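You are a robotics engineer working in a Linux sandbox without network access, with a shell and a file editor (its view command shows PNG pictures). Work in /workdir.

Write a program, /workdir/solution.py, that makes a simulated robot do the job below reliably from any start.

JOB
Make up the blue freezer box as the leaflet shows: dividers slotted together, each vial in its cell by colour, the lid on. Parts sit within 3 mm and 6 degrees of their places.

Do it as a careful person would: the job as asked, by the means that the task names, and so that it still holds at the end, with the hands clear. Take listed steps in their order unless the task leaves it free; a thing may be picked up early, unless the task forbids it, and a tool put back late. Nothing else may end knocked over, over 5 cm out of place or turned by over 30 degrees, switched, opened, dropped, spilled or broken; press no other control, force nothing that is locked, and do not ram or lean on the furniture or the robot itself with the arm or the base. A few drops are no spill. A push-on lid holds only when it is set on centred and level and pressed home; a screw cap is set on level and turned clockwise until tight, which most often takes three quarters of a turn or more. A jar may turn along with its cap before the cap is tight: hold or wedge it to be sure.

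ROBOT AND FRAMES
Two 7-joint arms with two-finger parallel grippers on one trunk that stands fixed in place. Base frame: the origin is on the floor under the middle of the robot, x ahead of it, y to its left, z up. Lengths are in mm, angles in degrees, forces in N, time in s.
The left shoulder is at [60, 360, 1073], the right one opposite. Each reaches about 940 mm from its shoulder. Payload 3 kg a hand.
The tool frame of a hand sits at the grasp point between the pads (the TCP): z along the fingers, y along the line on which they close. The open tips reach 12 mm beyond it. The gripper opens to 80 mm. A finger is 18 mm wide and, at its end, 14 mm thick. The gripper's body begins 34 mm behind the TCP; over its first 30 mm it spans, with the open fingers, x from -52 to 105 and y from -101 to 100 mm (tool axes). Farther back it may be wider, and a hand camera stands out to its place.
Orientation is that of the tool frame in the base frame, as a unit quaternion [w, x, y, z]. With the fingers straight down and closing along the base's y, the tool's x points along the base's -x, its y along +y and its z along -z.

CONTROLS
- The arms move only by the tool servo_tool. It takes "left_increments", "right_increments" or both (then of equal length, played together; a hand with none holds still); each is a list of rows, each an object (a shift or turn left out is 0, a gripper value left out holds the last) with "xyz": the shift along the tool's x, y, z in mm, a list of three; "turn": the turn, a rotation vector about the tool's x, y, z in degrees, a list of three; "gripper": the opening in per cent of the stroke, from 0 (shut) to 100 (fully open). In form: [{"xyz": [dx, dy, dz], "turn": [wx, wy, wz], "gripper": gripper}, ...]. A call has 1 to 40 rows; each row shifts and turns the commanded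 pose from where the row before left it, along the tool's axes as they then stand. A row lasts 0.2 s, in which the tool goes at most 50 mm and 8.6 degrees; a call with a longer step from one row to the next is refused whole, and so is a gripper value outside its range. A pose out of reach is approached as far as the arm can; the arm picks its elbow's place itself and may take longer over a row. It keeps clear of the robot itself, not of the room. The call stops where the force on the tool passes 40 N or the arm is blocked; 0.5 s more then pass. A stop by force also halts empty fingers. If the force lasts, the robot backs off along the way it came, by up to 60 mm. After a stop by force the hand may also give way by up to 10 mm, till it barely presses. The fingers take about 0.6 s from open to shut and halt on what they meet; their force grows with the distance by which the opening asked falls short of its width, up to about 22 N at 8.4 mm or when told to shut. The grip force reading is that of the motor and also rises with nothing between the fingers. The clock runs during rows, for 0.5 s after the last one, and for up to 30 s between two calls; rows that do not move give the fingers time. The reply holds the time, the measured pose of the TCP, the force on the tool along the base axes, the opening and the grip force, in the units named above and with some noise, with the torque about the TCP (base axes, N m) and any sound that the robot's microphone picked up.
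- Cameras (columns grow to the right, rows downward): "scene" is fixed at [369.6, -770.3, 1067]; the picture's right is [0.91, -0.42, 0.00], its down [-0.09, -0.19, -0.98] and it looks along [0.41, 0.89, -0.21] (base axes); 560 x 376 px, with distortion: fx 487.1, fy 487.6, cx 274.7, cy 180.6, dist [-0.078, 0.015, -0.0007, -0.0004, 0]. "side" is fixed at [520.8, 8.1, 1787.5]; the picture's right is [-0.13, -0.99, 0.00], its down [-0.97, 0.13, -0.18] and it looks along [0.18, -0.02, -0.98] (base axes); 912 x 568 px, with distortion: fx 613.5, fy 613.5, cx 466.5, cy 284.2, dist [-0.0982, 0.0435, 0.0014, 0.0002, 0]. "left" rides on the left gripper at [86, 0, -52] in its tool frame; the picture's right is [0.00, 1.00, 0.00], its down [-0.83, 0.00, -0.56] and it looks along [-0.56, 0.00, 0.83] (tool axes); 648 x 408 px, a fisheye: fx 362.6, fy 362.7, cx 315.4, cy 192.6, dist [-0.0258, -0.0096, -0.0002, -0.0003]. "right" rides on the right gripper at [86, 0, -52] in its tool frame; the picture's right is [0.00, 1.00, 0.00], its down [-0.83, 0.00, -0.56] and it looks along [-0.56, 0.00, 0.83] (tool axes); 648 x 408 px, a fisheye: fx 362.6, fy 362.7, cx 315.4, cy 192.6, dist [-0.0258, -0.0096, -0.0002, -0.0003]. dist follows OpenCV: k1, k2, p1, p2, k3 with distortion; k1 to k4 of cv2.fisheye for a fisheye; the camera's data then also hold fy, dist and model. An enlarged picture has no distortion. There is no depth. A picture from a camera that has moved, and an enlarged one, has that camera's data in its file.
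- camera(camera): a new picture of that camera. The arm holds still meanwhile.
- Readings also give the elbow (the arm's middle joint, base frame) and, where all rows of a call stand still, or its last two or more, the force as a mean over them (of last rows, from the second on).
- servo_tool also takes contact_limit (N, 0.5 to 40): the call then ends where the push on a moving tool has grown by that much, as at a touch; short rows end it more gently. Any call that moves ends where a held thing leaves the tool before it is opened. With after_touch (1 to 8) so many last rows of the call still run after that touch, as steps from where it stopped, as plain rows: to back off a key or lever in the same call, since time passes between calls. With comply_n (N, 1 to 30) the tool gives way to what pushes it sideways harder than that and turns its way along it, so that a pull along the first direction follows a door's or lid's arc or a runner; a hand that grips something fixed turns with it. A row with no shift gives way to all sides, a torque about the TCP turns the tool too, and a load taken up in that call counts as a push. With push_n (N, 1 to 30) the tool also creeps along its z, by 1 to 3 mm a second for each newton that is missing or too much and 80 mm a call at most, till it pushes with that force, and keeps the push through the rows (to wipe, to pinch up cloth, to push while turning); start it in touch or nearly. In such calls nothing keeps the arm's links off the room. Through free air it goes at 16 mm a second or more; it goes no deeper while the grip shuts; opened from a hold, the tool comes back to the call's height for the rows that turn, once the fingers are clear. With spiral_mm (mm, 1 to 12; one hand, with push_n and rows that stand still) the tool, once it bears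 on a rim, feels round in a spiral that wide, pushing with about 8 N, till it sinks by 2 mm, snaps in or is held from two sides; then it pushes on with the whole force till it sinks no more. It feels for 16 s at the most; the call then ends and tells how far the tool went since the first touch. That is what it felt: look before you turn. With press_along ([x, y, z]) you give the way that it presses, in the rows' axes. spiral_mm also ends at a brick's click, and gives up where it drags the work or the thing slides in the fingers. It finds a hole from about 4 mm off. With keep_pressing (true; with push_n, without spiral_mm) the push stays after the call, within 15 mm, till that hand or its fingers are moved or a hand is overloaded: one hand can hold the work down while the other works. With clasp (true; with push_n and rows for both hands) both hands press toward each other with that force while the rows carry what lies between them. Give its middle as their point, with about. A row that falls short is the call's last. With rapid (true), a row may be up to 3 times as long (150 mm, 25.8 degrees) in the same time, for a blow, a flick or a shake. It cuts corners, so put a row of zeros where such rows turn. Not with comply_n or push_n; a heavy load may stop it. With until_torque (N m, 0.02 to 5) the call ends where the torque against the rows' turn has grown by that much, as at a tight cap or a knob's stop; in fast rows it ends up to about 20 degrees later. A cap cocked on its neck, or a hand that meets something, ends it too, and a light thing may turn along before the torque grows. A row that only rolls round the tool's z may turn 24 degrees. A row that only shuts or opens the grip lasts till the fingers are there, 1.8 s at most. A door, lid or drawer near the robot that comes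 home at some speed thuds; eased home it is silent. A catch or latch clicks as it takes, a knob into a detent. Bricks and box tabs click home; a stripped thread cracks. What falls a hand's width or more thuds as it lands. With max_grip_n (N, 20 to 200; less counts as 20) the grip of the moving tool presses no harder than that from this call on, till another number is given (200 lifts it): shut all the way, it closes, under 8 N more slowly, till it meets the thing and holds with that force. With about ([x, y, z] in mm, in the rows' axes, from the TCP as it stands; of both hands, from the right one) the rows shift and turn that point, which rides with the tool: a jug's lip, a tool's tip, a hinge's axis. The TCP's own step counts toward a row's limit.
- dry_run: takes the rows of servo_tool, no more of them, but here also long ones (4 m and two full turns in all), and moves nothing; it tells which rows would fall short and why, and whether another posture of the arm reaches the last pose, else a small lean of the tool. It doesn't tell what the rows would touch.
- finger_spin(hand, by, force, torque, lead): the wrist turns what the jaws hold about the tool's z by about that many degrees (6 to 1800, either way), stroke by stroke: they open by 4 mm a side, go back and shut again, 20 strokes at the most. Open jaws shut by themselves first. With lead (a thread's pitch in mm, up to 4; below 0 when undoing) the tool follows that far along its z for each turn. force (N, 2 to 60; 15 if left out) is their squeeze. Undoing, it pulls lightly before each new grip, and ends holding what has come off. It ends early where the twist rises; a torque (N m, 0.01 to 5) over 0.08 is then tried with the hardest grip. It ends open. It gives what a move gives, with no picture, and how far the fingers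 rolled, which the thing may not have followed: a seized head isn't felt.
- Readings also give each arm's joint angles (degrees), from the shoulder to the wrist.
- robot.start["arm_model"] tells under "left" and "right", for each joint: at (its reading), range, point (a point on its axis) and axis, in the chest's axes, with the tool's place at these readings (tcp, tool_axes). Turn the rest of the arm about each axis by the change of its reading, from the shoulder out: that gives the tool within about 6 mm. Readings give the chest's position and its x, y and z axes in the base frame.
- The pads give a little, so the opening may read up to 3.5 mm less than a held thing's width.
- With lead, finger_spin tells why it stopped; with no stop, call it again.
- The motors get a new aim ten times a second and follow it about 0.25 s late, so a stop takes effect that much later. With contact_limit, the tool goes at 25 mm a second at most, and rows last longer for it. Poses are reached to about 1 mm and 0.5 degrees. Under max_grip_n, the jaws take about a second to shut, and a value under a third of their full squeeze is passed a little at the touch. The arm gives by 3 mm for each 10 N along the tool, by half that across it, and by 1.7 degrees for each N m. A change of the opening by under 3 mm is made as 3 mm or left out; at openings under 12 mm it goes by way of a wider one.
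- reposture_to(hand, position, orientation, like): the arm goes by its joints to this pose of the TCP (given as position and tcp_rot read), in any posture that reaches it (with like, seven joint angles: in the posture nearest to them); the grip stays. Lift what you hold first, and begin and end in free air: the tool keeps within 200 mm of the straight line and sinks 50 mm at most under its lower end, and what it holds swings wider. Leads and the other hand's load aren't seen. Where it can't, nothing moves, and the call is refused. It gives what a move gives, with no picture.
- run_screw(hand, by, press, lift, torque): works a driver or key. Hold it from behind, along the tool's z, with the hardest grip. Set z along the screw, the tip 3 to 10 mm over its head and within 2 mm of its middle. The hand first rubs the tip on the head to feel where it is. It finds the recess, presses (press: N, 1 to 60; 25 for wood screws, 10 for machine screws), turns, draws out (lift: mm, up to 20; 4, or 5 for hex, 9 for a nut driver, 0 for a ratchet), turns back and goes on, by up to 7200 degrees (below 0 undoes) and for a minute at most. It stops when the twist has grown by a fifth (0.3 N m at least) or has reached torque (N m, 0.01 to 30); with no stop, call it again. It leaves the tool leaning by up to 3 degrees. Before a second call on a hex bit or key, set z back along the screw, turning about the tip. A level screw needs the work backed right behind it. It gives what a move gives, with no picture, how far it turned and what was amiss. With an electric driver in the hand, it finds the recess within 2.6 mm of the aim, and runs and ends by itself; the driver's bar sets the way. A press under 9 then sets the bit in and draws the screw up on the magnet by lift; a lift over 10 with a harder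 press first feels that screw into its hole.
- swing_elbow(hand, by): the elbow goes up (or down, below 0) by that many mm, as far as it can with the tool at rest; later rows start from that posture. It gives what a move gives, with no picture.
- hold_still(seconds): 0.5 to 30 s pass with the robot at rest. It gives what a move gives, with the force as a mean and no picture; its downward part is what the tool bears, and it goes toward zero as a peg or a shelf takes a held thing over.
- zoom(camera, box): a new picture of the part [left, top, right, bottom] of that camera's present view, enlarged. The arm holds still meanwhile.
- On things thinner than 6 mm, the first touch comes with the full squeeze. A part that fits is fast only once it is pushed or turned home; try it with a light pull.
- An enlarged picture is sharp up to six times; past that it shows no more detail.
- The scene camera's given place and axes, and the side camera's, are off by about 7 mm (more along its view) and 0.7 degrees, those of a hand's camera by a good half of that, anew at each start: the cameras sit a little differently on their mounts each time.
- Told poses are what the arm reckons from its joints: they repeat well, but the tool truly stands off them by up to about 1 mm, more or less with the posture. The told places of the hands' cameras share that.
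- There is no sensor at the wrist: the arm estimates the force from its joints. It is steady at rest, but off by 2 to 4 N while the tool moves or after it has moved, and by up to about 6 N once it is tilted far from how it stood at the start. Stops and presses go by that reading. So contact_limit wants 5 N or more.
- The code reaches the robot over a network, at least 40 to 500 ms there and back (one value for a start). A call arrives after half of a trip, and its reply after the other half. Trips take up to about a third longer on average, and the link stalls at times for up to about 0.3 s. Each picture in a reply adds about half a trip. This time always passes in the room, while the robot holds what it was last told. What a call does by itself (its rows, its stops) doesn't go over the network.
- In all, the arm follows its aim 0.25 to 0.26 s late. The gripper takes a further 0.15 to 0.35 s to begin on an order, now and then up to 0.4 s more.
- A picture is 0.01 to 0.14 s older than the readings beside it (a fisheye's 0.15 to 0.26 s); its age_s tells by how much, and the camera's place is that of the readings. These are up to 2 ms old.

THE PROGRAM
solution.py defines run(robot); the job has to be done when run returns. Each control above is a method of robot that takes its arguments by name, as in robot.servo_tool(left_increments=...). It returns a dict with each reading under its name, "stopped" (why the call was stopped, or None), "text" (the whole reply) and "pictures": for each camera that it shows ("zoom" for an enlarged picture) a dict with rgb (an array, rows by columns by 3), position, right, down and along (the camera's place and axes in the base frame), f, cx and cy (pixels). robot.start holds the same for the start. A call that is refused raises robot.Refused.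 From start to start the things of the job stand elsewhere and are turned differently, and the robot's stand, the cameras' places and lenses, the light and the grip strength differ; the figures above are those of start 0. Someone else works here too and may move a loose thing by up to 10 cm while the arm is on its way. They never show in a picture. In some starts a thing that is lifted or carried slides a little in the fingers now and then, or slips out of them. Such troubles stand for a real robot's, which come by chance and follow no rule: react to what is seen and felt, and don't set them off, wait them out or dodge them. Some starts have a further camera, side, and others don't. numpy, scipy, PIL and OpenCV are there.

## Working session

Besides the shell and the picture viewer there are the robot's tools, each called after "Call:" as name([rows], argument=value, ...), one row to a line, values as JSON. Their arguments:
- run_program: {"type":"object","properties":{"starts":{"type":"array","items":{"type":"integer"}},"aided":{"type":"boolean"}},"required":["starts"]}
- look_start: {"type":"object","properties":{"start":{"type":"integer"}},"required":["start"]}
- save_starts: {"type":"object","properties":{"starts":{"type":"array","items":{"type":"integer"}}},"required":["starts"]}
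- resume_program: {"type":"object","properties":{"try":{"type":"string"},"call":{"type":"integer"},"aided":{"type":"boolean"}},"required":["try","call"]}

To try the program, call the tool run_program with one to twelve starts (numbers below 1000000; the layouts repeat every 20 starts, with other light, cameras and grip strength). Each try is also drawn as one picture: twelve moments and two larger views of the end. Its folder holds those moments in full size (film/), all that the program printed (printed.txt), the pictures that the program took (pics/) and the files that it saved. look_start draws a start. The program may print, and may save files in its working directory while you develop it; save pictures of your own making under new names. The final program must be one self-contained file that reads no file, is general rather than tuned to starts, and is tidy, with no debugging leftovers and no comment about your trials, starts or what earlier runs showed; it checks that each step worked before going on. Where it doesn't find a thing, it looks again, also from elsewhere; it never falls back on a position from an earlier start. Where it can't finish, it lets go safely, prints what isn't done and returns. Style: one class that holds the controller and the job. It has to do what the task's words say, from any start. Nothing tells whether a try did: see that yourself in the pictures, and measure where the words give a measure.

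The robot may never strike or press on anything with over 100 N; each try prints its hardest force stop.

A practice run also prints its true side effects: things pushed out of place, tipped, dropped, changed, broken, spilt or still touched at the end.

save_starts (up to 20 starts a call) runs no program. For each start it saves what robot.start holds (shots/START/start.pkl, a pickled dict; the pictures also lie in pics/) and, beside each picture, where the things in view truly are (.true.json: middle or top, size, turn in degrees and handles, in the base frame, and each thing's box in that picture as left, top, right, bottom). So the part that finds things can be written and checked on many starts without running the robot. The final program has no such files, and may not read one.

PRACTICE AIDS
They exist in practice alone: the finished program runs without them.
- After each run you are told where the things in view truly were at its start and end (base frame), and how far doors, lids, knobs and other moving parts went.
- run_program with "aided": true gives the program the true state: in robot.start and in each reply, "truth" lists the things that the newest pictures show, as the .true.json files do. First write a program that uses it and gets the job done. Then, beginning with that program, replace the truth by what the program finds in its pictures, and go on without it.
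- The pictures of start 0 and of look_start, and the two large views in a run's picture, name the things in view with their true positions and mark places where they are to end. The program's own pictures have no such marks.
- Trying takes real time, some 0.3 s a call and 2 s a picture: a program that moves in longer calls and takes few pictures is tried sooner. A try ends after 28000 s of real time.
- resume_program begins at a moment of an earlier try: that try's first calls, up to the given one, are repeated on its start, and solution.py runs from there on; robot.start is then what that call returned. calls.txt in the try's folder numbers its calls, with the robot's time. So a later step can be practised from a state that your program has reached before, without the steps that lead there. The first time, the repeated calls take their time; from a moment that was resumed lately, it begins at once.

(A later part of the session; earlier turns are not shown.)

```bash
                    and not self.shows(views, part, (2, 2, 2, 2, 2, 2))):
                self.things = without(self.things, part)
        if len(self.of_kind(*DIVIDERS)) < len(HOLDERS):
            self.find_held_dividers(views)
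        self.find_vials(views)
        if not self.of_kind("lid"):
            self.find_lid(views)

    def search(self, seat):
        """Looks round for a part: first where one went missing, then all over the bench."""
        places = self.last_seen + [middle_of(item) for item in self.of_kind(
            "divider board" if seat.kind in DIVIDERS else "vial board", "box")]
        places += [np.r_[self.box.pose[:2, 3] + (x, y), self.bench + 25]
                   for x in (-140, 60) for y in (0, -260, 260, -520, 520)]
        for place in places:
            self.take_stock(self.look_round(place))
            if self.loose(seat) or self.open_seats()[0] is not seat:
                return
        raise LookupError(f"no {name_of(seat)} is to be seen")

    def look_at_box(self, height):
        """A close picture from each hand, shifted so that both show the box in the same place."""
        centre = moved(self.box.pose, (0, 0, height))
        views = [self.look(hand, centre, 88) for hand in HANDS]
        others, seen = without(self.things, self.box), thing("box", self.box.pose)
        if fit(views, seen, others, (4, 4, 0.3, 0.05, 0.05, 2.5)) < 0.35:
            raise RuntimeError("the box is not where it was")
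        self.shift_box(seen.pose)
        others = without(self.things, self.box)
        for view in views:
            seen = thing("box", self.box.pose)
            if fit([view], seen, others, (1.2, 1.2, 1.2, 0.12, 0.12, 0.25)) > 0.35:
                view.pose = self.box.pose @ inv(seen.pose) @ view.pose
        return views

    # ------------------------------------------------------------ planning

    def lifted(self, tool):
        return raised(tool, max(0.0, self.bench + TRAVEL_HEIGHT - tool[2, 3]))

    def strain(self, hand, tool):
        """A cost for stretching the arm and for turning the camera away from the shoulder."""
        reach = max(stretch(self.arms[hand], pose) for pose in (tool, self.lifted(tool)))
        turn = yaw_of(tool @ spin(90)) - 90 - self.heading_to(hand, tool[:3, 3])
        return (np.inf if reach > FULL_STRETCH else 0.1 * max(0.0, reach - 680)
                + abs((turn + 180) % 360 - 180) / 200)

    def can_work_at(self, hand, tool, obstacles):
        postures = [inverse(self.arms[hand], pose) for pose in (tool, self.lifted(tool))]
        if any(joints is None for joints in postures) or abs(postures[0] - postures[1])[6] > 90:
            return False
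        for joints in postures:
            centres, radii = arm_balls(self.arms[hand], joints)
            if clearance(centres[radii == LINK_RADIUS], obstacles, self.bench, LINK_RADIUS) < 5:
                return False
        return True

    def best_pose(self, hand, part, places, grasp, width, drop=0, limit=np.inf):
        """The cheapest pose of the tool that holds the part at one of these places.

        With it comes the gap by which the hand has to stay above it, the drop at most.
        """
        points = hand_points(width, width + PLAY)
        obstacles, best = self.obstacles(part), None
        tools = [place @ twin @ grasp for place in places for twin in twins_of(part.kind)]
        for strain, tool in sorted(((self.strain(hand, tool), tool) for tool in tools),
                                   key=lambda pair: pair[0]):
            if strain >= limit:
                break
            for gap in np.arange(0, drop + 1, 1.5):
                room = clearance(moved(raised(tool, gap), points), obstacles, self.bench, enough=6)
                if room >= 1.5 or room < gap - drop:
                    break
            cost = strain + 0.1 * gap + 0.4 * (6 - room)
            if room >= 1.5 and cost < limit and self.can_work_at(hand, tool, obstacles) and all(
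                    clearance(moved(raised(tool, gap + lift), points), obstacles, self.bench) > 1
                    for lift in (12, 30, 60, 120)):
                best, limit = SimpleNamespace(tool=tool, gap=gap, cost=cost), cost
        return best

    def plan_pick(self, hand, part, start, grasp, limit=np.inf):
        if part.kind == "vial":
            start = along(start[:3, 2], start[:3, 3])
        pick = self.best_pose(hand, part, [start], grasp.pose @ frame((0, 0, -3 * grasp.pinch)),
                              grasp.width, 0, limit - grasp.cost)
        return pick and SimpleNamespace(
            part=part, hand=hand, grasp=grasp, cost=grasp.cost + pick.cost,
            tool=pick.tool @ frame((0, 0, 3 * grasp.pinch)))

    def plan_move(self, part, start, goals, drop, limit=np.inf):
        """The cheapest hand and grasp that take the part from the start to one of the goals."""
        best = None
        for grasp, hand in itertools.product(GRASPS[part.kind], HANDS):
            plan = self.plan_pick(hand, part, start, grasp, limit)
            put = plan and self.best_pose(hand, part, goals, grasp.pose, grasp.width, drop,
                                          limit - plan.cost)
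            if put:
                best, limit = plan, plan.cost + put.cost
                best.cost, best.put = limit, put
        return best

    def stopovers(self, part, goal):
        """Free places in front of the box from which the part can be taken to the goal."""
        stances = [np.eye(4)]
        if part.kind == "vial":
            stances += [frame((0, 0, VIAL_RADIUS + 0.3), (0, 0, heading)) @ frame(turn=(0, 90, 0))
                        @ frame((0, 0, -VIAL_HEIGHT / 2)) for heading in (180, 135, 225, 90, 270)]
        else:
            stances = [spin(90)]
        points, found = surface_points(part.shape.solids, 8), []
        for stance in stances:
            places = [frame((*self.box.pose[:2, 3] + (-112, y), self.bench)) @ stance
                      for y in (0, -50, 50, -100, 100, -150, 150)]
            found += itertools.islice(
                (place for place in places
                 if clearance(moved(place, points), self.obstacles(part), -np.inf) >= 12
                 and self.plan_move(part, place, [goal], HANDLING[part.kind].drop)), 2)
        return found

    def plan_meeting(self, giver, part, held, width, goal):
        """How the other hand can take a held divider over: its grasp and both tools' poses."""
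        taker, options = OTHER[giver], []
        for grasp in GRASPS[part.kind]:
            if grasp.cost < 5:
                put = self.best_pose(taker, part, [goal], grasp.pose, grasp.width,
                                     HANDLING[part.kind].drop)
                points = hand_points(grasp.width + PLAY)
                for pose in (twin @ grasp.pose for twin in twins_of(part.kind)):
                    way = [inv(held) @ pose @ frame((0, 0, -back)) for back in (0, 25, 60)]
                    room = min(outside(moved(step, points), hand_solids(width + PLAY)).min()
                               for step in way)
                    if room > 7:
                        options.append((grasp.cost + (put.cost if put else 20), pose, grasp))
        centre = (self.shoulder("left") + self.shoulder("right")) / 2 + (440, 0, 0)
        centre[2] = self.bench + 250
        for _, pose, grasp in sorted(options, key=lambda option: option[0])[:8]:
            holds = {giver: held, taker: pose}
            for stance in sorted(STANCES, key=lambda turn: -min(
                    (turn @ holds[hand])[:3, 2] @ (0.3, -side, -1)
                    for hand, side in zip(HANDS, (1, -1))))[:12]:
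                tools = {hand: frame(centre) @ stance @ holds[hand] for hand in HANDS}
                if self.can_meet(tools, taker):
                    return SimpleNamespace(tools=tools, pose=pose, grasp=grasp)
        return None

    def can_meet(self, tools, taker):
        postures = {hand: self.free_posture(hand, tools[hand]) for hand in HANDS}
        waiting = self.free_posture(taker, tools[taker] @ frame((0, 0, -150)))
        if waiting is None or any(joints is None for joints in postures.values()):
            return False
        balls = [arm_balls(self.arms[hand], postures[hand]) for hand in HANDS]
        return abs(waiting - postures[taker]).max() < 60 and all(
            gap_between((centres[radii == LINK_RADIUS], radii[radii == LINK_RADIUS]), other) > 15
            for (centres, radii), other in zip(balls, balls[::-1]))

    def plan_fetch(self, parts, goal):
        """How to pick one of the parts: for its seat, else for a stopover or the other hand."""
        best = None
        for part in parts:
            best = self.plan_move(part, part.pose, [goal], HANDLING[part.kind].drop,
                                  best.cost if best else np.inf) or best
        for part in parts:
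            if best is None and part.kind not in DIVIDERS:
                best = self.plan_move(part, part.pose, self.stopovers(part, goal), 0)
            elif best is None:
                picks = filter(None, (self.plan_pick(hand, part, part.pose, grasp) for grasp, hand
                                      in itertools.product(GRASPS[part.kind], HANDS)))
                best = next((plan for plan in sorted(picks, key=lambda plan: plan.cost)[:12]
                             if self.plan_meeting(plan.hand, part, plan.grasp.pose,
                                                  plan.grasp.width, goal)), None)
        return best

    # ------------------------------------------------------------ handling parts

    def grip(self, hand, part, pose, grasp, back):
        """Brings the open fingers round the part from that direction, and shuts them on it."""
        tool = part.pose @ pose
        self.move(hand, frame(20 * back) @ tool)
        self.servo(hand, frame(-3 * grasp.pinch * back) @ tool, step=2.5,
                   contact_limit=6 if grasp.pinch else 10)
        if (self.tool(hand) - tool)[:3, 3] @ back < 3:
            asked = grasp.width - 5 if grasp.pinch else 0
            self.set_fingers(hand, asked)
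            if max(asked + 1, grasp.width - 4.5) < self.opening(hand) < grasp.width + 2.5:
                self.loads[hand] = SimpleNamespace(
                    part=part, grasp=inv(part.pose) @ self.tool(hand) if grasp.pinch else pose,
                    width=grasp.width, origin=part.pose, least=(asked + self.opening(hand)) / 2)
                return True
            self.set_fingers(hand, grasp.width + PLAY)
        self.move(hand, frame(50 * back) @ self.aims[hand], step=10)
        return False

    def pick(self, plan):
        """Looks at the part once more from just above it, grips it and lifts it."""
        hand, part, grasp = plan.hand, plan.part, plan.grasp
        part.pose = plan.tool @ inv(grasp.pose)
        above = raised(plan.tool, max(45.0, self.bench + 120 - plan.tool[2, 3]))
        self.make_room(hand, [plan.tool, above])
        self.rise(hand)
        self.set_fingers(hand, grasp.width + PLAY)
        self.travel(hand, above)
        up, closing = np.abs(part.pose[2, :3]), plan.tool[:3, 1]
        back = (0, 0, 1) - closing[2] * closing
        back /= norm(back)
        if not self.shows([self.look_at_part(hand, part)], part, np.r_[3 - 2.5 * up, 1 + 2 * up]):
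            self.forget(part)
            raise RuntimeError(f"the {name_of(part)} is not where it was")
        if not self.grip(hand, part, grasp.pose, grasp, back):
            self.forget(part)
            raise RuntimeError(f"the fingers did not get hold of the {name_of(part)}")
        self.move(hand, frame(30 * back) @ self.aims[hand], step=6)

    def release(self, hand):
        self.set_fingers(hand, self.loads.pop(hand).width + PLAY + 0.5)

    def measure_load(self, hand, views, slack):
        """Finds how the part hangs in the fingers: the pads leave it free only in their plane."""
        load = self.loads[hand]
        across = np.abs(load.grasp[:3, 1])
        for free in (slack, 25):
            load.part.pose = self.tool(hand) @ inv(load.grasp)
            spread = np.r_[free - (free - 2.5) * across, 1.5 + free * across]
            if load.part.kind == "vial":
                spread[5] = 0.01
            if fit(views, load.part, self.things, spread) > HANDLING[load.part.kind].shows:
                load.grasp = inv(load.part.pose) @ self.tool(hand)
                return
        raise RuntimeError(f"the {name_of(load.part)} does not show in the fingers")

    def hand_over(self, giver, goal):
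        """Passes the divider to the other hand, which takes it by its upper edge."""
        taker, load = OTHER[giver], self.loads[giver]
        meeting = self.plan_meeting(giver, load.part, load.grasp, load.width, goal)
        if meeting is None:
            raise LookupError(f"no way to bring the {name_of(load.part)} to its seat")
        self.park(taker)
        self.set_fingers(taker, meeting.grasp.width + PLAY)
        self.travel(giver, meeting.tools[giver])
        self.swing(taker, meeting.tools[taker] @ frame((0, 0, -150)), make_way=False)
        for away, slack in ((90, 8), (55, 4)):
            self.move(taker, load.part.pose @ meeting.pose @ frame((0, 0, -away)))
            self.measure_load(giver, [self.look_at_part(hand, load.part) for hand in HANDS], slack)
        taken = self.grip(taker, load.part, meeting.pose, meeting.grasp, -self.aims[taker][:3, 2])
        if taken and giver in self.loads:
            self.release(giver)
        free = giver if taken else taker
        self.move(free, self.aims[free] @ frame((0, 0, -30)), step=8)
        self.move(free, self.aims[free] @ frame((0, 0, -70)))
        self.park(free, make_way=False)

    def set_down(self, hand, places):
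        """Puts the held part down at one of these places."""
        load = self.loads[hand]
        put = self.best_pose(hand, load.part, places, load.grasp, load.width, 4.5)
        if put is None:
            raise LookupError(f"no place to put the {name_of(load.part)} down")
        self.make_room(hand, [put.tool])
        self.travel(hand, raised(put.tool, 45))
        self.servo(hand, raised(put.tool, put.gap - 1), step=3, contact_limit=7)
        self.release(hand)
        load.part.pose = put.tool @ inv(load.grasp)
        self.move(hand, raised(self.aims[hand], 40), step=8)

    def watch_from(self, hand, target, working):
        """Brings the free hand to where it sees the other one's work across its fingers."""
        side = 1 if hand == "right" else -1
        closing = yaw_of(working[0] @ spin(90))
        postures = [inverse(self.arms[OTHER[hand]], tool) for tool in working]
        busy = [self.balls(OTHER[hand], joints) for joints in postures if joints is not None]
        for distance, slant, heading in sorted(
                itertools.product((330, 390), (63, 52), (50, 35, 65, 20, 80, 5, -10, 95)),
                key=lambda option: abs(math.cos(math.radians(side * option[2] - closing))) < 0.5):
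            tool = aiming(target, distance, side * heading, slant)
            joints = self.free_posture(hand, tool)
            if joints is not None and all(gap_between(self.balls(hand, joints), other) > 35
                                          for other in busy):
                if self.miss(hand, tool) > 12:
                    self.clear_fingers(hand)
                    self.travel(hand, tool)
                return
        raise RuntimeError(f"the {hand} hand finds no place to watch from")

    def lower(self, hand, tool, entries, gap, limit):
        """Lowers the tool to its pose, taking out what the arm strays to the side at each entry.

        It tells how far above its goal the tool has stopped.
        """
        bias = np.zeros(3)
        heights = [entry + over for entry in entries for over in (6, 3.5, 1)] + [gap + 4, gap]
        for height in heights:
            if self.servo(hand, frame(bias) @ raised(tool, height), step=2.5, contact_limit=limit):
                break
            bias[:2] += 0.6 * (tool - self.tool(hand))[:2, 3]
        return (self.tool(hand) - tool)[2, 3] - gap

    def line_up(self, hand, seat, height, slack):
        """Holds the part that high over its seat, as both cameras see it."""
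        load = self.loads[hand]
        for _ in range(3):
            self.move(hand, raised(self.box.pose @ seat, height) @ load.grasp, step=12)
            self.measure_load(hand, self.look_at_box(35 + height / 2), slack)
            off = inv(raised(self.box.pose @ seat, height)) @ load.part.pose
            if norm(off[:3, 3]) < 3 and norm(turn_of(off)) < 2.5:
                break
            self.placing(hand, self.box.pose @ seat)

    def placing(self, hand, goal):
        load = self.loads[hand]
        return self.best_pose(hand, load.part, [goal], load.grasp, load.width,
                              HANDLING[load.part.kind].drop)

    def set_in(self, hand, put):
        """Lines the part up over its seat by sight, lowers it in, lets go and looks at it."""
        load = self.loads[hand]
        part, handling = load.part, HANDLING[load.part.kind]
        seat = inv(self.box.pose) @ put.tool @ inv(load.grasp)
        self.make_room(hand, [put.tool])
        self.travel(hand, raised(put.tool, handling.hover))
        self.watch_from(OTHER[hand], moved(self.box.pose, (0, 0, 50)),
                        [put.tool, self.lifted(put.tool)])
        self.line_up(hand, seat, handling.hover, 8)
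        for limit in (10, 10, 13, 16):
            self.line_up(hand, seat, handling.entries[0] + 9, 6)
            tool = self.box.pose @ seat @ load.grasp
            gap, room = self.gap_over(part, tool, load.width, handling.drop)
            if room < -1:
                raise RuntimeError(f"the {name_of(part)} has slid too far in the fingers")
            left = self.lower(hand, tool, handling.entries, gap, limit)
            if left < 2.5:
                break
            self.move(hand, raised(self.aims[hand], handling.entries[0] + 9 - gap - left), step=6)
        else:
            raise RuntimeError(f"the {name_of(part)} sticks above its seat")
        if part.kind == "lid":
            self.command("servo_tool", **{f"{hand}_increments": [{}] * 12}, push_n=25,
                         press_along=(-self.tool(hand)[2, :3]).tolist())
            self.aims[hand] = self.tool(hand)
        self.release(hand)
        part.pose = self.box.pose @ seat
        self.move(hand, raised(self.aims[hand], handling.hover - gap), step=12)
        self.check_seat(part)

    def gap_over(self, part, tool, width, drop):
        """How far over this pose the hand has to stay, the drop at most, and its room there."""
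        points, obstacles = hand_points(width, width + PLAY), self.obstacles(part)
        for gap in np.arange(0, drop + 1, 1.5):
            room = clearance(moved(raised(tool, gap), points), obstacles, self.bench, enough=6)
            if room >= 1.5 or room < gap - drop:
                break
        return gap, room

    def check_seat(self, part):
        """Finds where the part has come to rest, and sees that the vials are all still in."""
        views = self.look_at_box(45)
        if not self.shows(views, part, (2, 2, 8, 3, 4, 2)):
            self.forget(part)
        for vial in self.seated():
            if (vial.kind == "vial" and part.kind == "vial"
                    and not any(tinted([view], vial, without(self.things, vial)) for view in views)):
                self.forget(vial)

    # ------------------------------------------------------------ the whole job

    def advance(self, seat):
        """Takes the next step toward filling the seat."""
        goal = self.box.pose @ seat.pose
        for hand, load in self.loads.items():
            put = self.placing(hand, goal)
            if put:
                return self.set_in(hand, put)
            if load.part.kind in DIVIDERS:
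                return self.hand_over(hand, goal)
            return self.set_down(hand, self.stopovers(load.part, goal))
        if not self.loose(seat):
            return self.search(seat)
        plan = self.plan_fetch(self.loose(seat), goal)
        if plan is None:
            raise LookupError(f"no way to bring a {name_of(seat)} to its seat")
        return self.pick(plan)

    def assemble(self):
        steps = collections.Counter()
        while seats := self.open_seats():
            steps[id(seats[0])] += 1
            if steps[id(seats[0])] > STEPS_PER_SEAT:
                raise LookupError(f"the {name_of(seats[0])} would not go in")
            try:
                self.advance(seats[0])
            except (RuntimeError, self.robot.Refused) as trouble:
                print(f"Trying again: {trouble}.")

    def withdraw(self, hand):
        """Puts back what the hand still holds, and takes it clear of the work."""
        if hand in self.loads:
            self.set_down(hand, [self.loads[hand].origin])
        self.park(hand)

    def run(self):
        for step in (lambda: (self.survey(), self.assemble()),
                     *(functools.partial(self.withdraw, hand) for hand in HANDS)):
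            try:
                step()
            except (RuntimeError, LookupError, self.robot.Refused) as trouble:
                print(f"Giving up: {trouble}.")
        left = [name_of(seat) for seat in self.open_seats()]
        print(f"Not in place: {', '.join(left)}." if left else "The freezer box is made up.")


def run(robot):
    FreezerBoxJob(robot).run()
EOF
python3 - <<'EOF'
p='/workdir/src/b_job.py'; s=open(p).read()
def rep(a,b):
    global s
    assert s.count(a)==1,(s.count(a),a)
    s=s.replace(a,b)
a=s.index('        return any((moved(inv(item.pose), point) * (1, 1, 0)'); b=s.index('    def find_box')
s=s[:a]+'''        places = [moved(inv(leaflet.pose), point) for leaflet in self.of_kind("leaflet")]
        return any(abs(x) < 230 and z < 14 for x, _, z in places)

'''+s[b:]
a=s.index('    def gap_over('); b=s.index('    def check_seat')
g=s[a:b]; s=s[:a]+s[b:]
rep('    def best_pose(',g+'    def best_pose(')
rep('''        points = hand_points(width, width + PLAY)
        obstacles, best = self.obstacles(part), None
        tools =''','''        best = None
        tools =''')
rep('''            for gap in np.arange(0, drop + 1, 1.5):
                room = clearance(moved(raised(tool, gap), points), obstacles, self.bench, enough=6)
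                if room >= 1.5 or room < gap - drop:
                    break
            cost = strain + 0.1 * gap + 0.4 * (6 - room)
            if room >= 1.5 and cost < limit and self.can_work_at(hand, tool, obstacles) and all(
                    clearance(moved(raised(tool, gap + lift), points), obstacles, self.bench) > 1
                    for lift in (12, 30, 60, 120)):
''','''            gap, room = self.gap_over(part, tool, width, drop)
            cost = strain + 0.1 * gap + 0.4 * (6 - room)
            if room >= 1.5 and cost < limit and self.can_work_at(hand, part, raised(tool, gap), width):
''')
a=s.index('    def can_work_at('); b=s.index('    def gap_over(')
s=s[:a]+'''    def can_work_at(self, hand, part, tool, width):
        """Whether the hand and the arm get down to this pose from above."""
        if any(self.gap_over(part, raised(tool, lift), width, 0)[1] < 1 for lift in (12, 30, 60, 120)):
            return False
        postures = [inverse(self.arms[hand], pose) for pose in (tool, self.lifted(tool))]
        if any(joints is None for joints in postures) or abs(postures[0] - postures[1])[6] > 90:
            return False
        return all(clearance(links_of(arm_balls(self.arms[hand], joints))[0], self.obstacles(part),
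                             self.bench, LINK_RADIUS) > 5 for joints in postures)

'''+s[b:]
rep('''        return abs(waiting - postures[taker]).max() < 60 and all(
            gap_between((centres[radii == LINK_RADIUS], radii[radii == LINK_RADIUS]), other) > 15
            for (centres, radii), other in zip(balls, balls[::-1]))
''','''        return abs(waiting - postures[taker]).max() < 60 and all(
            gap_between(links_of(one), other) > 15 for one, other in zip(balls, balls[::-1]))
''')
rep('''            self.placing(hand, self.box.pose @ seat)

''','''
''')
rep('''STEPS_PER_SEAT = 16
''','''STEPS_PER_SEAT = 16
STANCES = [frame(turn=turn) for turn in Rotation.random(800, 0).as_rotvec(degrees=True)]
''')
open(p,'w').write(s)
p='/workdir/src/a_core.py'; s=open(p).read()
rep('import itertools\n','import collections\nimport functools\nimport itertools\n')
rep('''def gap_between(one, other):''','''def links_of(balls):
    centres, radii = balls
    return centres[radii == LINK_RADIUS], radii[radii == LINK_RADIUS]


def gap_between(one, other):''')
rep('''def hand_points(*openings):''','''@functools.cache
def hand_points(*openings):''')
open(p,'w').write(s)
EOF
cat > dev/plan_all.py <<'EOF'
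"""offline planner check on truth"""
import sys,io,contextlib
from replay import module
from dv import *
G=module(); globals().update({k:G[k] for k in ('thing','SEATS','FreezerBoxJob','HANDLING','GRASPS')})
BOX={0:(768,0),1:(618,50),16:(618,50),2:(718,100),17:(718,100),19:(718,100),3:(818,-50),4:(668,100),5:(668,100),6:(668,0),13:(668,0),7:(768,-50),8:(768,-50),9:(718,-50),10:(818,150),11:(768,100),12:(768,150),14:(718,0),15:(668,50),18:(818,50)}
def world(s,heading=180):
    st=pickle.load(open(f'/workdir/shots/{s}/start.pkl','rb'))
    job=FreezerBoxJob(SimpleNamespace(start=st)); job.bench=740
    job.box=thing('box',frame((*BOX[s],762),(0,0,-90)))
    job.things=[job.box,thing('leaflet',frame((BOX[s][0]+235,BOX[s][1],875),(0,0,-90))@frame(turn=(61,0,0)))]
    T=truth(s)
    for t in T:
        n,c,y=t['name'],t['centre'],t['yaw']
        if n.endswith('board'): job.things.append(thing(n,frame((*c[:2],740),(0,0,y))))
        elif n.endswith('divider'): job.things.append(thing(n,frame((*c[:2],750),(0,0,y))))
        elif n=='box lid': job.things.append(thing('lid',frame((*c[:2],750),(0,0,y)),'blue'))
        elif n.endswith('vial'):
            job.things.append(thing('vial',frame(c,(0,0,heading))@frame(turn=(0,t['tilt'],0))@frame((0,0,-31)),n.split()[0]))
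    return job
def desc(p): return f"{p.hand[0]}{lean_of(p.tool@FINGERS_DOWN):.0f}"+(f"/{lean_of(p.put.tool@FINGERS_DOWN):.0f}g{p.put.gap:.0f}" if hasattr(p,'put') else '')+f"c{p.cost:.1f}"
if __name__=='__main__':
  for s in map(int,sys.argv[1:]):
    job=world(s); out=[]; t0=time.time()
    # lying vials: pick the heading that is free of the boards
    for v in job.of_kind('vial'):
        if lean_of(v.pose)>45:
            c=moved(v.pose,(0,0,31)); l=lean_of(v.pose)
            opts=[frame(c,(0,0,h))@frame(turn=(0,l,0))@frame((0,0,-31)) for h in range(0,360,15)]
            ok=[p for p in opts if clearance(moved(p,[(0,0,z) for z in range(0,63,6)]),job.obstacles(v),-1e9,8)>-1] or opts
            v.pose=ok[np.random.default_rng(s).integers(len(ok))]; out.append(f'[{v.colour} lies {np.degrees(np.arctan2(v.pose[1,2],v.pose[0,2])):.0f}]')
    for seat in SEATS:
        goal=job.box.pose@seat.pose; parts=job.loose(seat)
        if not parts: out.append('-'); job.things.append(thing(seat.kind,goal,seat.colour)); continue
        t=time.time(); p=job.plan_fetch(parts,goal)
        if p is None: out.append(seat.kind[:2]+':NONE'); parts[0].pose=goal; continue
        direct=hasattr(p,'put') and norm((p.put.tool@inv(p.grasp.pose)-goal)[:3,3])<1
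        out.append(seat.kind[:2]+':'+('' if direct else 'RELAY ')+desc(p)+(f'({time.time()-t:.0f}s)' if time.time()-t>4 else '')); p.part.pose=goal
    print(s,BOX[s],' '.join(out),f'{time.time()-t0:.0f}s',flush=True)
EOF
cd dev; (python3 plan_all.py 0 2 4 6 8 10 12 14 16 18 > /tmp/a.txt 2>&1 &) ; timeout 550 python3 plan_all.py 1 3 5 7 9 11 13 15 17 19; cat /tmp/a.txt
```

```text
1 (618, 50) lo:l0/0g0c2.3 lo:l0/0g14c3.7 sh:r0/0g10c3.1 sh:l0/0g14c3.5 sh:l0/0g14c3.6 sh:l0/0g14c3.6 vi:l0/0g0c0.0 vi:r0/0g0c0.1 vi:l0/0g0c0.4 vi:l0/0g0c0.0 vi:r0/0g0c0.0 vi:r0/0g0c0.5 vi:l0/0g0c0.4 li:r0/0g0c0.6 7s
3 (818, -50) lo:RELAY l30c3.9(13s) lo:l45/45g14c11.4 sh:l45/45g9c6.9 sh:l45/45g14c6.6 sh:l30/30g14c9.3 sh:l30/30g14c6.2 vi:r30/30g0c2.1 vi:r30/30g0c2.2 vi:r15/15g0c3.2 vi:r30/30g0c2.8 vi:r15/15g0c1.2 vi:r15/15g0c2.6 vi:r15/15g0c2.4 li:r15/15g0c2.7 21s
5 (668, 100) [red lies -150] lo:l0/0g0c2.3 lo:l0/0g14c3.8 sh:l0/0g10c3.2 sh:l0/0g14c3.5 sh:l0/0g14c3.6 sh:l0/0g14c3.6 vi:l0/0g0c0.7 vi:l0/0g0c0.0 vi:l0/0g0c0.4 vi:l0/0g0c0.1 vi:r0/0g0c0.0 vi:l0/0g0c0.4 vi:RELAY l36/37g0c9.2(30s) li:r0/0g0c0.6 39s
7 (768, -50) lo:l30/30g0c6.6 lo:l30/30g14c6.0 sh:l30/30g8c5.0 sh:l15/15g14c5.1 sh:l30/30g14c5.6 sh:l15/15g14c4.5 vi:r15/15g0c1.2 vi:r15/15g0c1.2 vi:r0/0g0c1.3 vi:r15/15g0c1.4 vi:r0/0g0c0.3 vi:r0/0g0c0.4 vi:r0/0g0c0.4 li:r0/0g0c1.5 8s
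9 (718, -50) [green lies 150] lo:l15/15g0c3.2 lo:l0/0g14c3.7 sh:r0/0g10c3.3 sh:l0/0g14c3.9 sh:l15/15g14c4.5 sh:l0/0g14c3.5 vi:r0/0g0c0.2 vi:r0/0g0c0.0 vi:r14/75g0c4.9 vi:r0/0g0c0.5 vi:r0/0g0c0.3 vi:r0/0g0c0.4 vi:r0/0g0c0.4 li:r0/0g0c0.7 8s
11 (768, 100) [red lies 30] [yellow lies 15] lo:l0/0g0c2.3 lo:l0/0g14c3.8 sh:l0/0g10c3.2 sh:l0/0g14c3.5 sh:l0/0g14c3.7 sh:l0/0g14c3.5 vi:l30/30g0c3.1 vi:l15/15g0c1.1 vi:l15/15g0c2.4 vi:l15/15g0c1.1 vi:RELAY r14/15g0c6.3(28s) vi:l15/15g0c2.4 vi:RELAY r1/0g0c4.9(20s) li:r30/30g0c3.8 56s
13 (668, 0) [green lies -60] lo:l0/0g0c2.2 lo:l0/0g14c3.7 sh:l0/0g10c3.2 sh:l0/0g14c3.5 sh:l0/0g14c3.6 sh:l0/0g14c3.5 vi:r0/0g0c0.0 vi:l0/0g0c0.0 vi:NONE vi:r0/0g0c0.3 vi:r0/0g0c0.2 vi:r0/0g0c0.5 vi:l0/0g0c0.5 li:r0/0g0c0.3 54s
15 (668, 50) lo:l0/0g0c2.3 lo:l0/0g14c3.8 sh:l0/0g10c3.3 sh:l0/0g14c3.6 sh:l0/0g14c3.6 sh:l0/0g14c3.6 vi:r0/0g0c0.0 vi:r0/0g0c0.0 vi:r0/0g0c0.6 vi:l0/0g0c0.0 vi:r0/0g0c0.0 vi:r0/0g0c0.5 vi:l0/0g0c0.4 li:r0/0g0c0.7 7s
17 (718, 100) [yellow lies -90] lo:l0/0g0c2.3 lo:l0/0g14c3.7 sh:l0/0g10c3.2 sh:l0/0g14c3.5 sh:l0/0g14c3.5 sh:l0/0g14c3.5 vi:l0/0g0c0.0 vi:l0/0g0c0.4 vi:l15/15g0c2.4 vi:l0/0g0c0.1 vi:r14/75g0c5.0 vi:l0/0g0c0.6 vi:r0/0g0c1.1 li:r15/15g0c2.3 9s
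19 (718, 100) [green lies 180] lo:l0/0g0c2.3 lo:l0/0g14c3.7 sh:l0/0g10c3.2 sh:l0/0g14c3.5 sh:l0/0g14c3.5 sh:l0/0g14c3.5 vi:l0/0g0c0.1 vi:l0/0g0c0.4 vi:RELAY r1/0g0c3.4(33s) vi:l0/0g0c0.1 vi:l0/0g0c0.3 vi:l0/0g0c0.4 vi:l0/0g0c0.4 li:r15/15g0c2.3 39s
0 (768, 0) lo:l30/30g0c4.8 lo:l15/15g14c4.8 sh:l15/15g10c4.2 sh:l15/15g14c4.6 sh:l15/15g14c5.0 sh:l15/15g14c4.6 vi:l15/15g0c1.4 vi:r15/15g0c1.2 vi:r15/15g0c2.4 vi:l30/30g0c2.0 vi:r0/0g0c1.3 vi:r0/0g0c2.4 vi:r0/0g0c0.4 li:r15/15g0c2.2 9s
2 (718, 100) [green lies -60] lo:l0/0g0c2.2 lo:l0/0g14c3.7 sh:l0/0g10c3.1 sh:l0/0g14c3.4 sh:l0/0g14c3.5 sh:l0/0g14c3.5 vi:l0/0g0c0.1 vi:l0/0g0c0.4 vi:r14/75g0c5.2 vi:l0/0g0c0.1 vi:r15/15g0c1.9 vi:l0/0g0c0.6 vi:r0/0g0c1.1 li:r15/15g0c2.2 8s
4 (668, 100) [green lies -105] lo:l0/0g0c2.3 lo:l0/0g14c3.7 sh:l0/0g10c3.2 sh:l0/0g14c3.5 sh:l0/0g14c3.5 sh:l0/0g14c3.5 vi:l0/0g0c0.1 vi:l0/0g0c0.8 vi:r14/75g0c4.9 vi:l0/0g0c0.1 vi:r0/0g0c0.3 vi:l0/0g0c1.3 vi:r0/0g0c0.5 li:r0/0g0c0.6 8s
6 (668, 0) [red lies 135] [yellow lies 150] lo:l0/0g0c2.2 lo:l0/0g14c3.7 sh:r0/0g10c3.1 sh:l0/0g14c3.5 sh:l0/0g14c3.6 sh:l0/0g14c3.5 vi:r0/0g0c0.6 vi:r0/0g0c0.0 vi:r0/0g0c0.6 vi:r0/0g0c0.5 vi:l14/75g0c4.5 vi:r0/0g0c0.5 vi:NONE li:r0/0g0c0.7 37s
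8 (768, -50) lo:l30/30g0c6.5 lo:l30/30g14c5.9 sh:l30/30g8c5.0 sh:l15/15g14c5.0 sh:l30/30g14c5.5 sh:l15/15g14c4.4 vi:r15/15g0c1.2 vi:r15/15g0c1.0 vi:r0/0g0c1.4 vi:r15/15g0c1.5 vi:r0/0g0c0.3 vi:r0/0g0c0.4 vi:r0/0g0c0.4 li:r0/0g0c1.5 9s
10 (818, 150) lo:l15/15g0c5.7 lo:NONE sh:l15/15g10c4.2 sh:l15/15g14c4.5 sh:l15/15g14c4.6 sh:l15/15g14c4.5 vi:l15/15g0c1.0 vi:l30/30g0c2.3 vi:l30/30g0c4.5 vi:l15/15g0c1.1 vi:r45/45g0c5.1 vi:l15/15g0c2.4 vi:l30/30g0c3.9 li:RELAY r45/45g0c4.4 10s
12 (768, 150) lo:l0/0g0c2.4 lo:l0/0g14c3.8 sh:l0/0g10c3.2 sh:l0/0g14c3.5 sh:l0/0g14c3.6 sh:l0/0g14c3.5 vi:l0/0g0c0.1 vi:l0/0g0c0.3 vi:l15/15g0c2.8 vi:l0/0g0c0.1 vi:l15/15g0c1.6 vi:l0/0g0c1.3 vi:l15/15g0c2.4 li:l30/30g0c5.5 8s
14 (718, 0) [green lies 30] lo:l0/0g0c2.2 lo:l0/0g14c3.7 sh:l0/0g10c3.2 sh:l0/0g14c3.5 sh:l0/0g14c3.7 sh:l0/0g14c3.5 vi:l0/0g0c0.1 vi:r0/0g0c0.2 vi:NONE vi:l15/15g0c1.0 vi:r0/0g0c0.1 vi:r0/0g0c0.5 vi:r0/0g0c0.4 li:r0/0g0c0.6 33s
16 (618, 50) lo:l0/0g0c2.3 lo:l0/0g14c3.7 sh:l0/0g10c3.2 sh:l0/0g14c3.5 sh:l0/0g14c3.6 sh:l0/0g14c3.6 vi:l0/0g0c0.0 vi:l0/0g0c0.2 vi:r0/0g0c0.5 vi:l0/0g0c0.0 vi:r0/0g0c0.2 vi:r0/0g0c0.5 vi:l0/0g0c0.4 li:r0/0g0c0.7 7s
18 (818, 50) lo:l45/45g0c8.6 lo:l30/30g14c7.3 sh:l30/30g8c4.9 sh:l15/15g14c5.0 sh:l30/30g14c5.4 sh:l15/15g14c4.4 vi:l30/30g0c2.1 vi:r45/45g0c3.8 vi:r75/75g0c4.0 vi:l30/30g0c2.3 vi:r30/30g0c2.3 vi:r75/75g0c4.1 vi:r30/30g0c3.9 li:r45/45g0c4.2 13s
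```

```bash
cd /workdir; ls; ls src dev; wc -l src/*; cat build.sh; cat src/z_dev.py
```

```text
build.sh
dev
pics
runs
shots
solution.py
src
src_v1
start0
dev:
base.py
cal16.npy
col.py
dv.py
g1.py
g2.py
g3.py
g4.py
g5.py
m1.png
m2.png
m3.png
mont.py
plan_all.py
replay.py
summ.py
summ2.py
t1.py
t10.py
t11.py
t2.py
t3.py
t4.py
t5.py
t6.py
t7.py
t8.py
t9.py
vis.py

src:
a_core.py
b_job.py
z_dev.py
  791 src/a_core.py
  874 src/b_job.py
   63 src/z_dev.py
 1728 total
#!/bin/bash
cd /workdir
if [ "$1" = final ]; then cat src/a_core.py src/b_job.py > solution.py; else cat src/a_core.py src/b_job.py src/z_dev.py $1 > solution.py; fi
python3 -c "import ast;ast.parse(open('/workdir/solution.py').read())"; wc -l solution.py


# ================================================================ development harness
import pickle as _pickle, time as _time, traceback as _tb, sys as _sys
np.set_printoptions(precision=2, suppress=True, linewidth=200)
_fit = fit
_LOG = SimpleNamespace(calls=0, hook=None, t0=_time.time())


def fit(views, item, things, spread):
    before = item.pose
    q = _fit(views, item, things, spread)
    d = inv(before) @ item.pose
    print(f"   [{_LOG.calls}] fit {_sys._getframe(1).f_code.co_name} {item.colour or ''} {item.kind} n={len(views)} q={q:.2f}",
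          "at", item.pose[:3, 3], f"yaw {yaw_of(item.pose):.1f} lean {lean_of(item.pose):.1f}",
          "d", moved(d, item.shape.middle) - item.shape.middle, turn_of(d))
    if _LOG.hook:
        _LOG.hook(views, item, things, q, _sys._getframe(1).f_code.co_name)
    return q


class _Recorder:
    def __init__(self, robot):
        self._robot, self.start, self.Refused = robot, robot.start, robot.Refused
        self._file = None if type(robot).__name__ == "Replay" else open("record.pkl", "wb")
        self._save("start", {}, robot.start)

    def _save(self, name, arguments, reply):
        if self._file:
            slim = dict(reply)
            slim["pictures"] = {k: {**p, "rgb": cv2.imencode(".png", p["rgb"], [16, 1])[1] if name == "start" else None}
                                for k, p in reply.get("pictures", {}).items()}
            _pickle.dump((name, arguments, slim), self._file)
            self._file.flush()

    def __getattr__(self, name):
        def call(**arguments):
            try:
                reply = getattr(self._robot, name)(**arguments)
            except self.Refused as error:
                print(f"   [{_LOG.calls}] REFUSED {name}: {error}")
                self._save("refused", arguments, {"text": str(error)})
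                raise
            _LOG.calls += 1
            self._save(name, arguments, reply)
            if name not in ("camera", "zoom", "hold_still"):
                hand = arguments.get("hand") or ("left" if "left_increments" in arguments else "right")
                extra = {k: v for k, v in arguments.items() if k in ("contact_limit", "push_n", "max_grip_n")}
                sound = [l for l in reply["text"].split("\n") if "sound" in l or "heard" in l or "microphone" in l]
                print(f"   [{_LOG.calls}] t={reply.get('time')} {name[:5]} {hand}", reply[hand + "_position"], "w", reply[hand + "_grip_width"],
                      "F", reply[hand + "_wrist_force"], extra or "", reply["stopped"] or "", *sound)
            return reply
        return call


def run(robot):
    job = FreezerBoxJob(_Recorder(robot))
    _LOG.job = job
    try:
        job.run()
    except Exception:
        _tb.print_exc(file=_sys.stdout)
    print("real time", round(_time.time() - _LOG.t0), "cpu", round(_time.process_time()))
```

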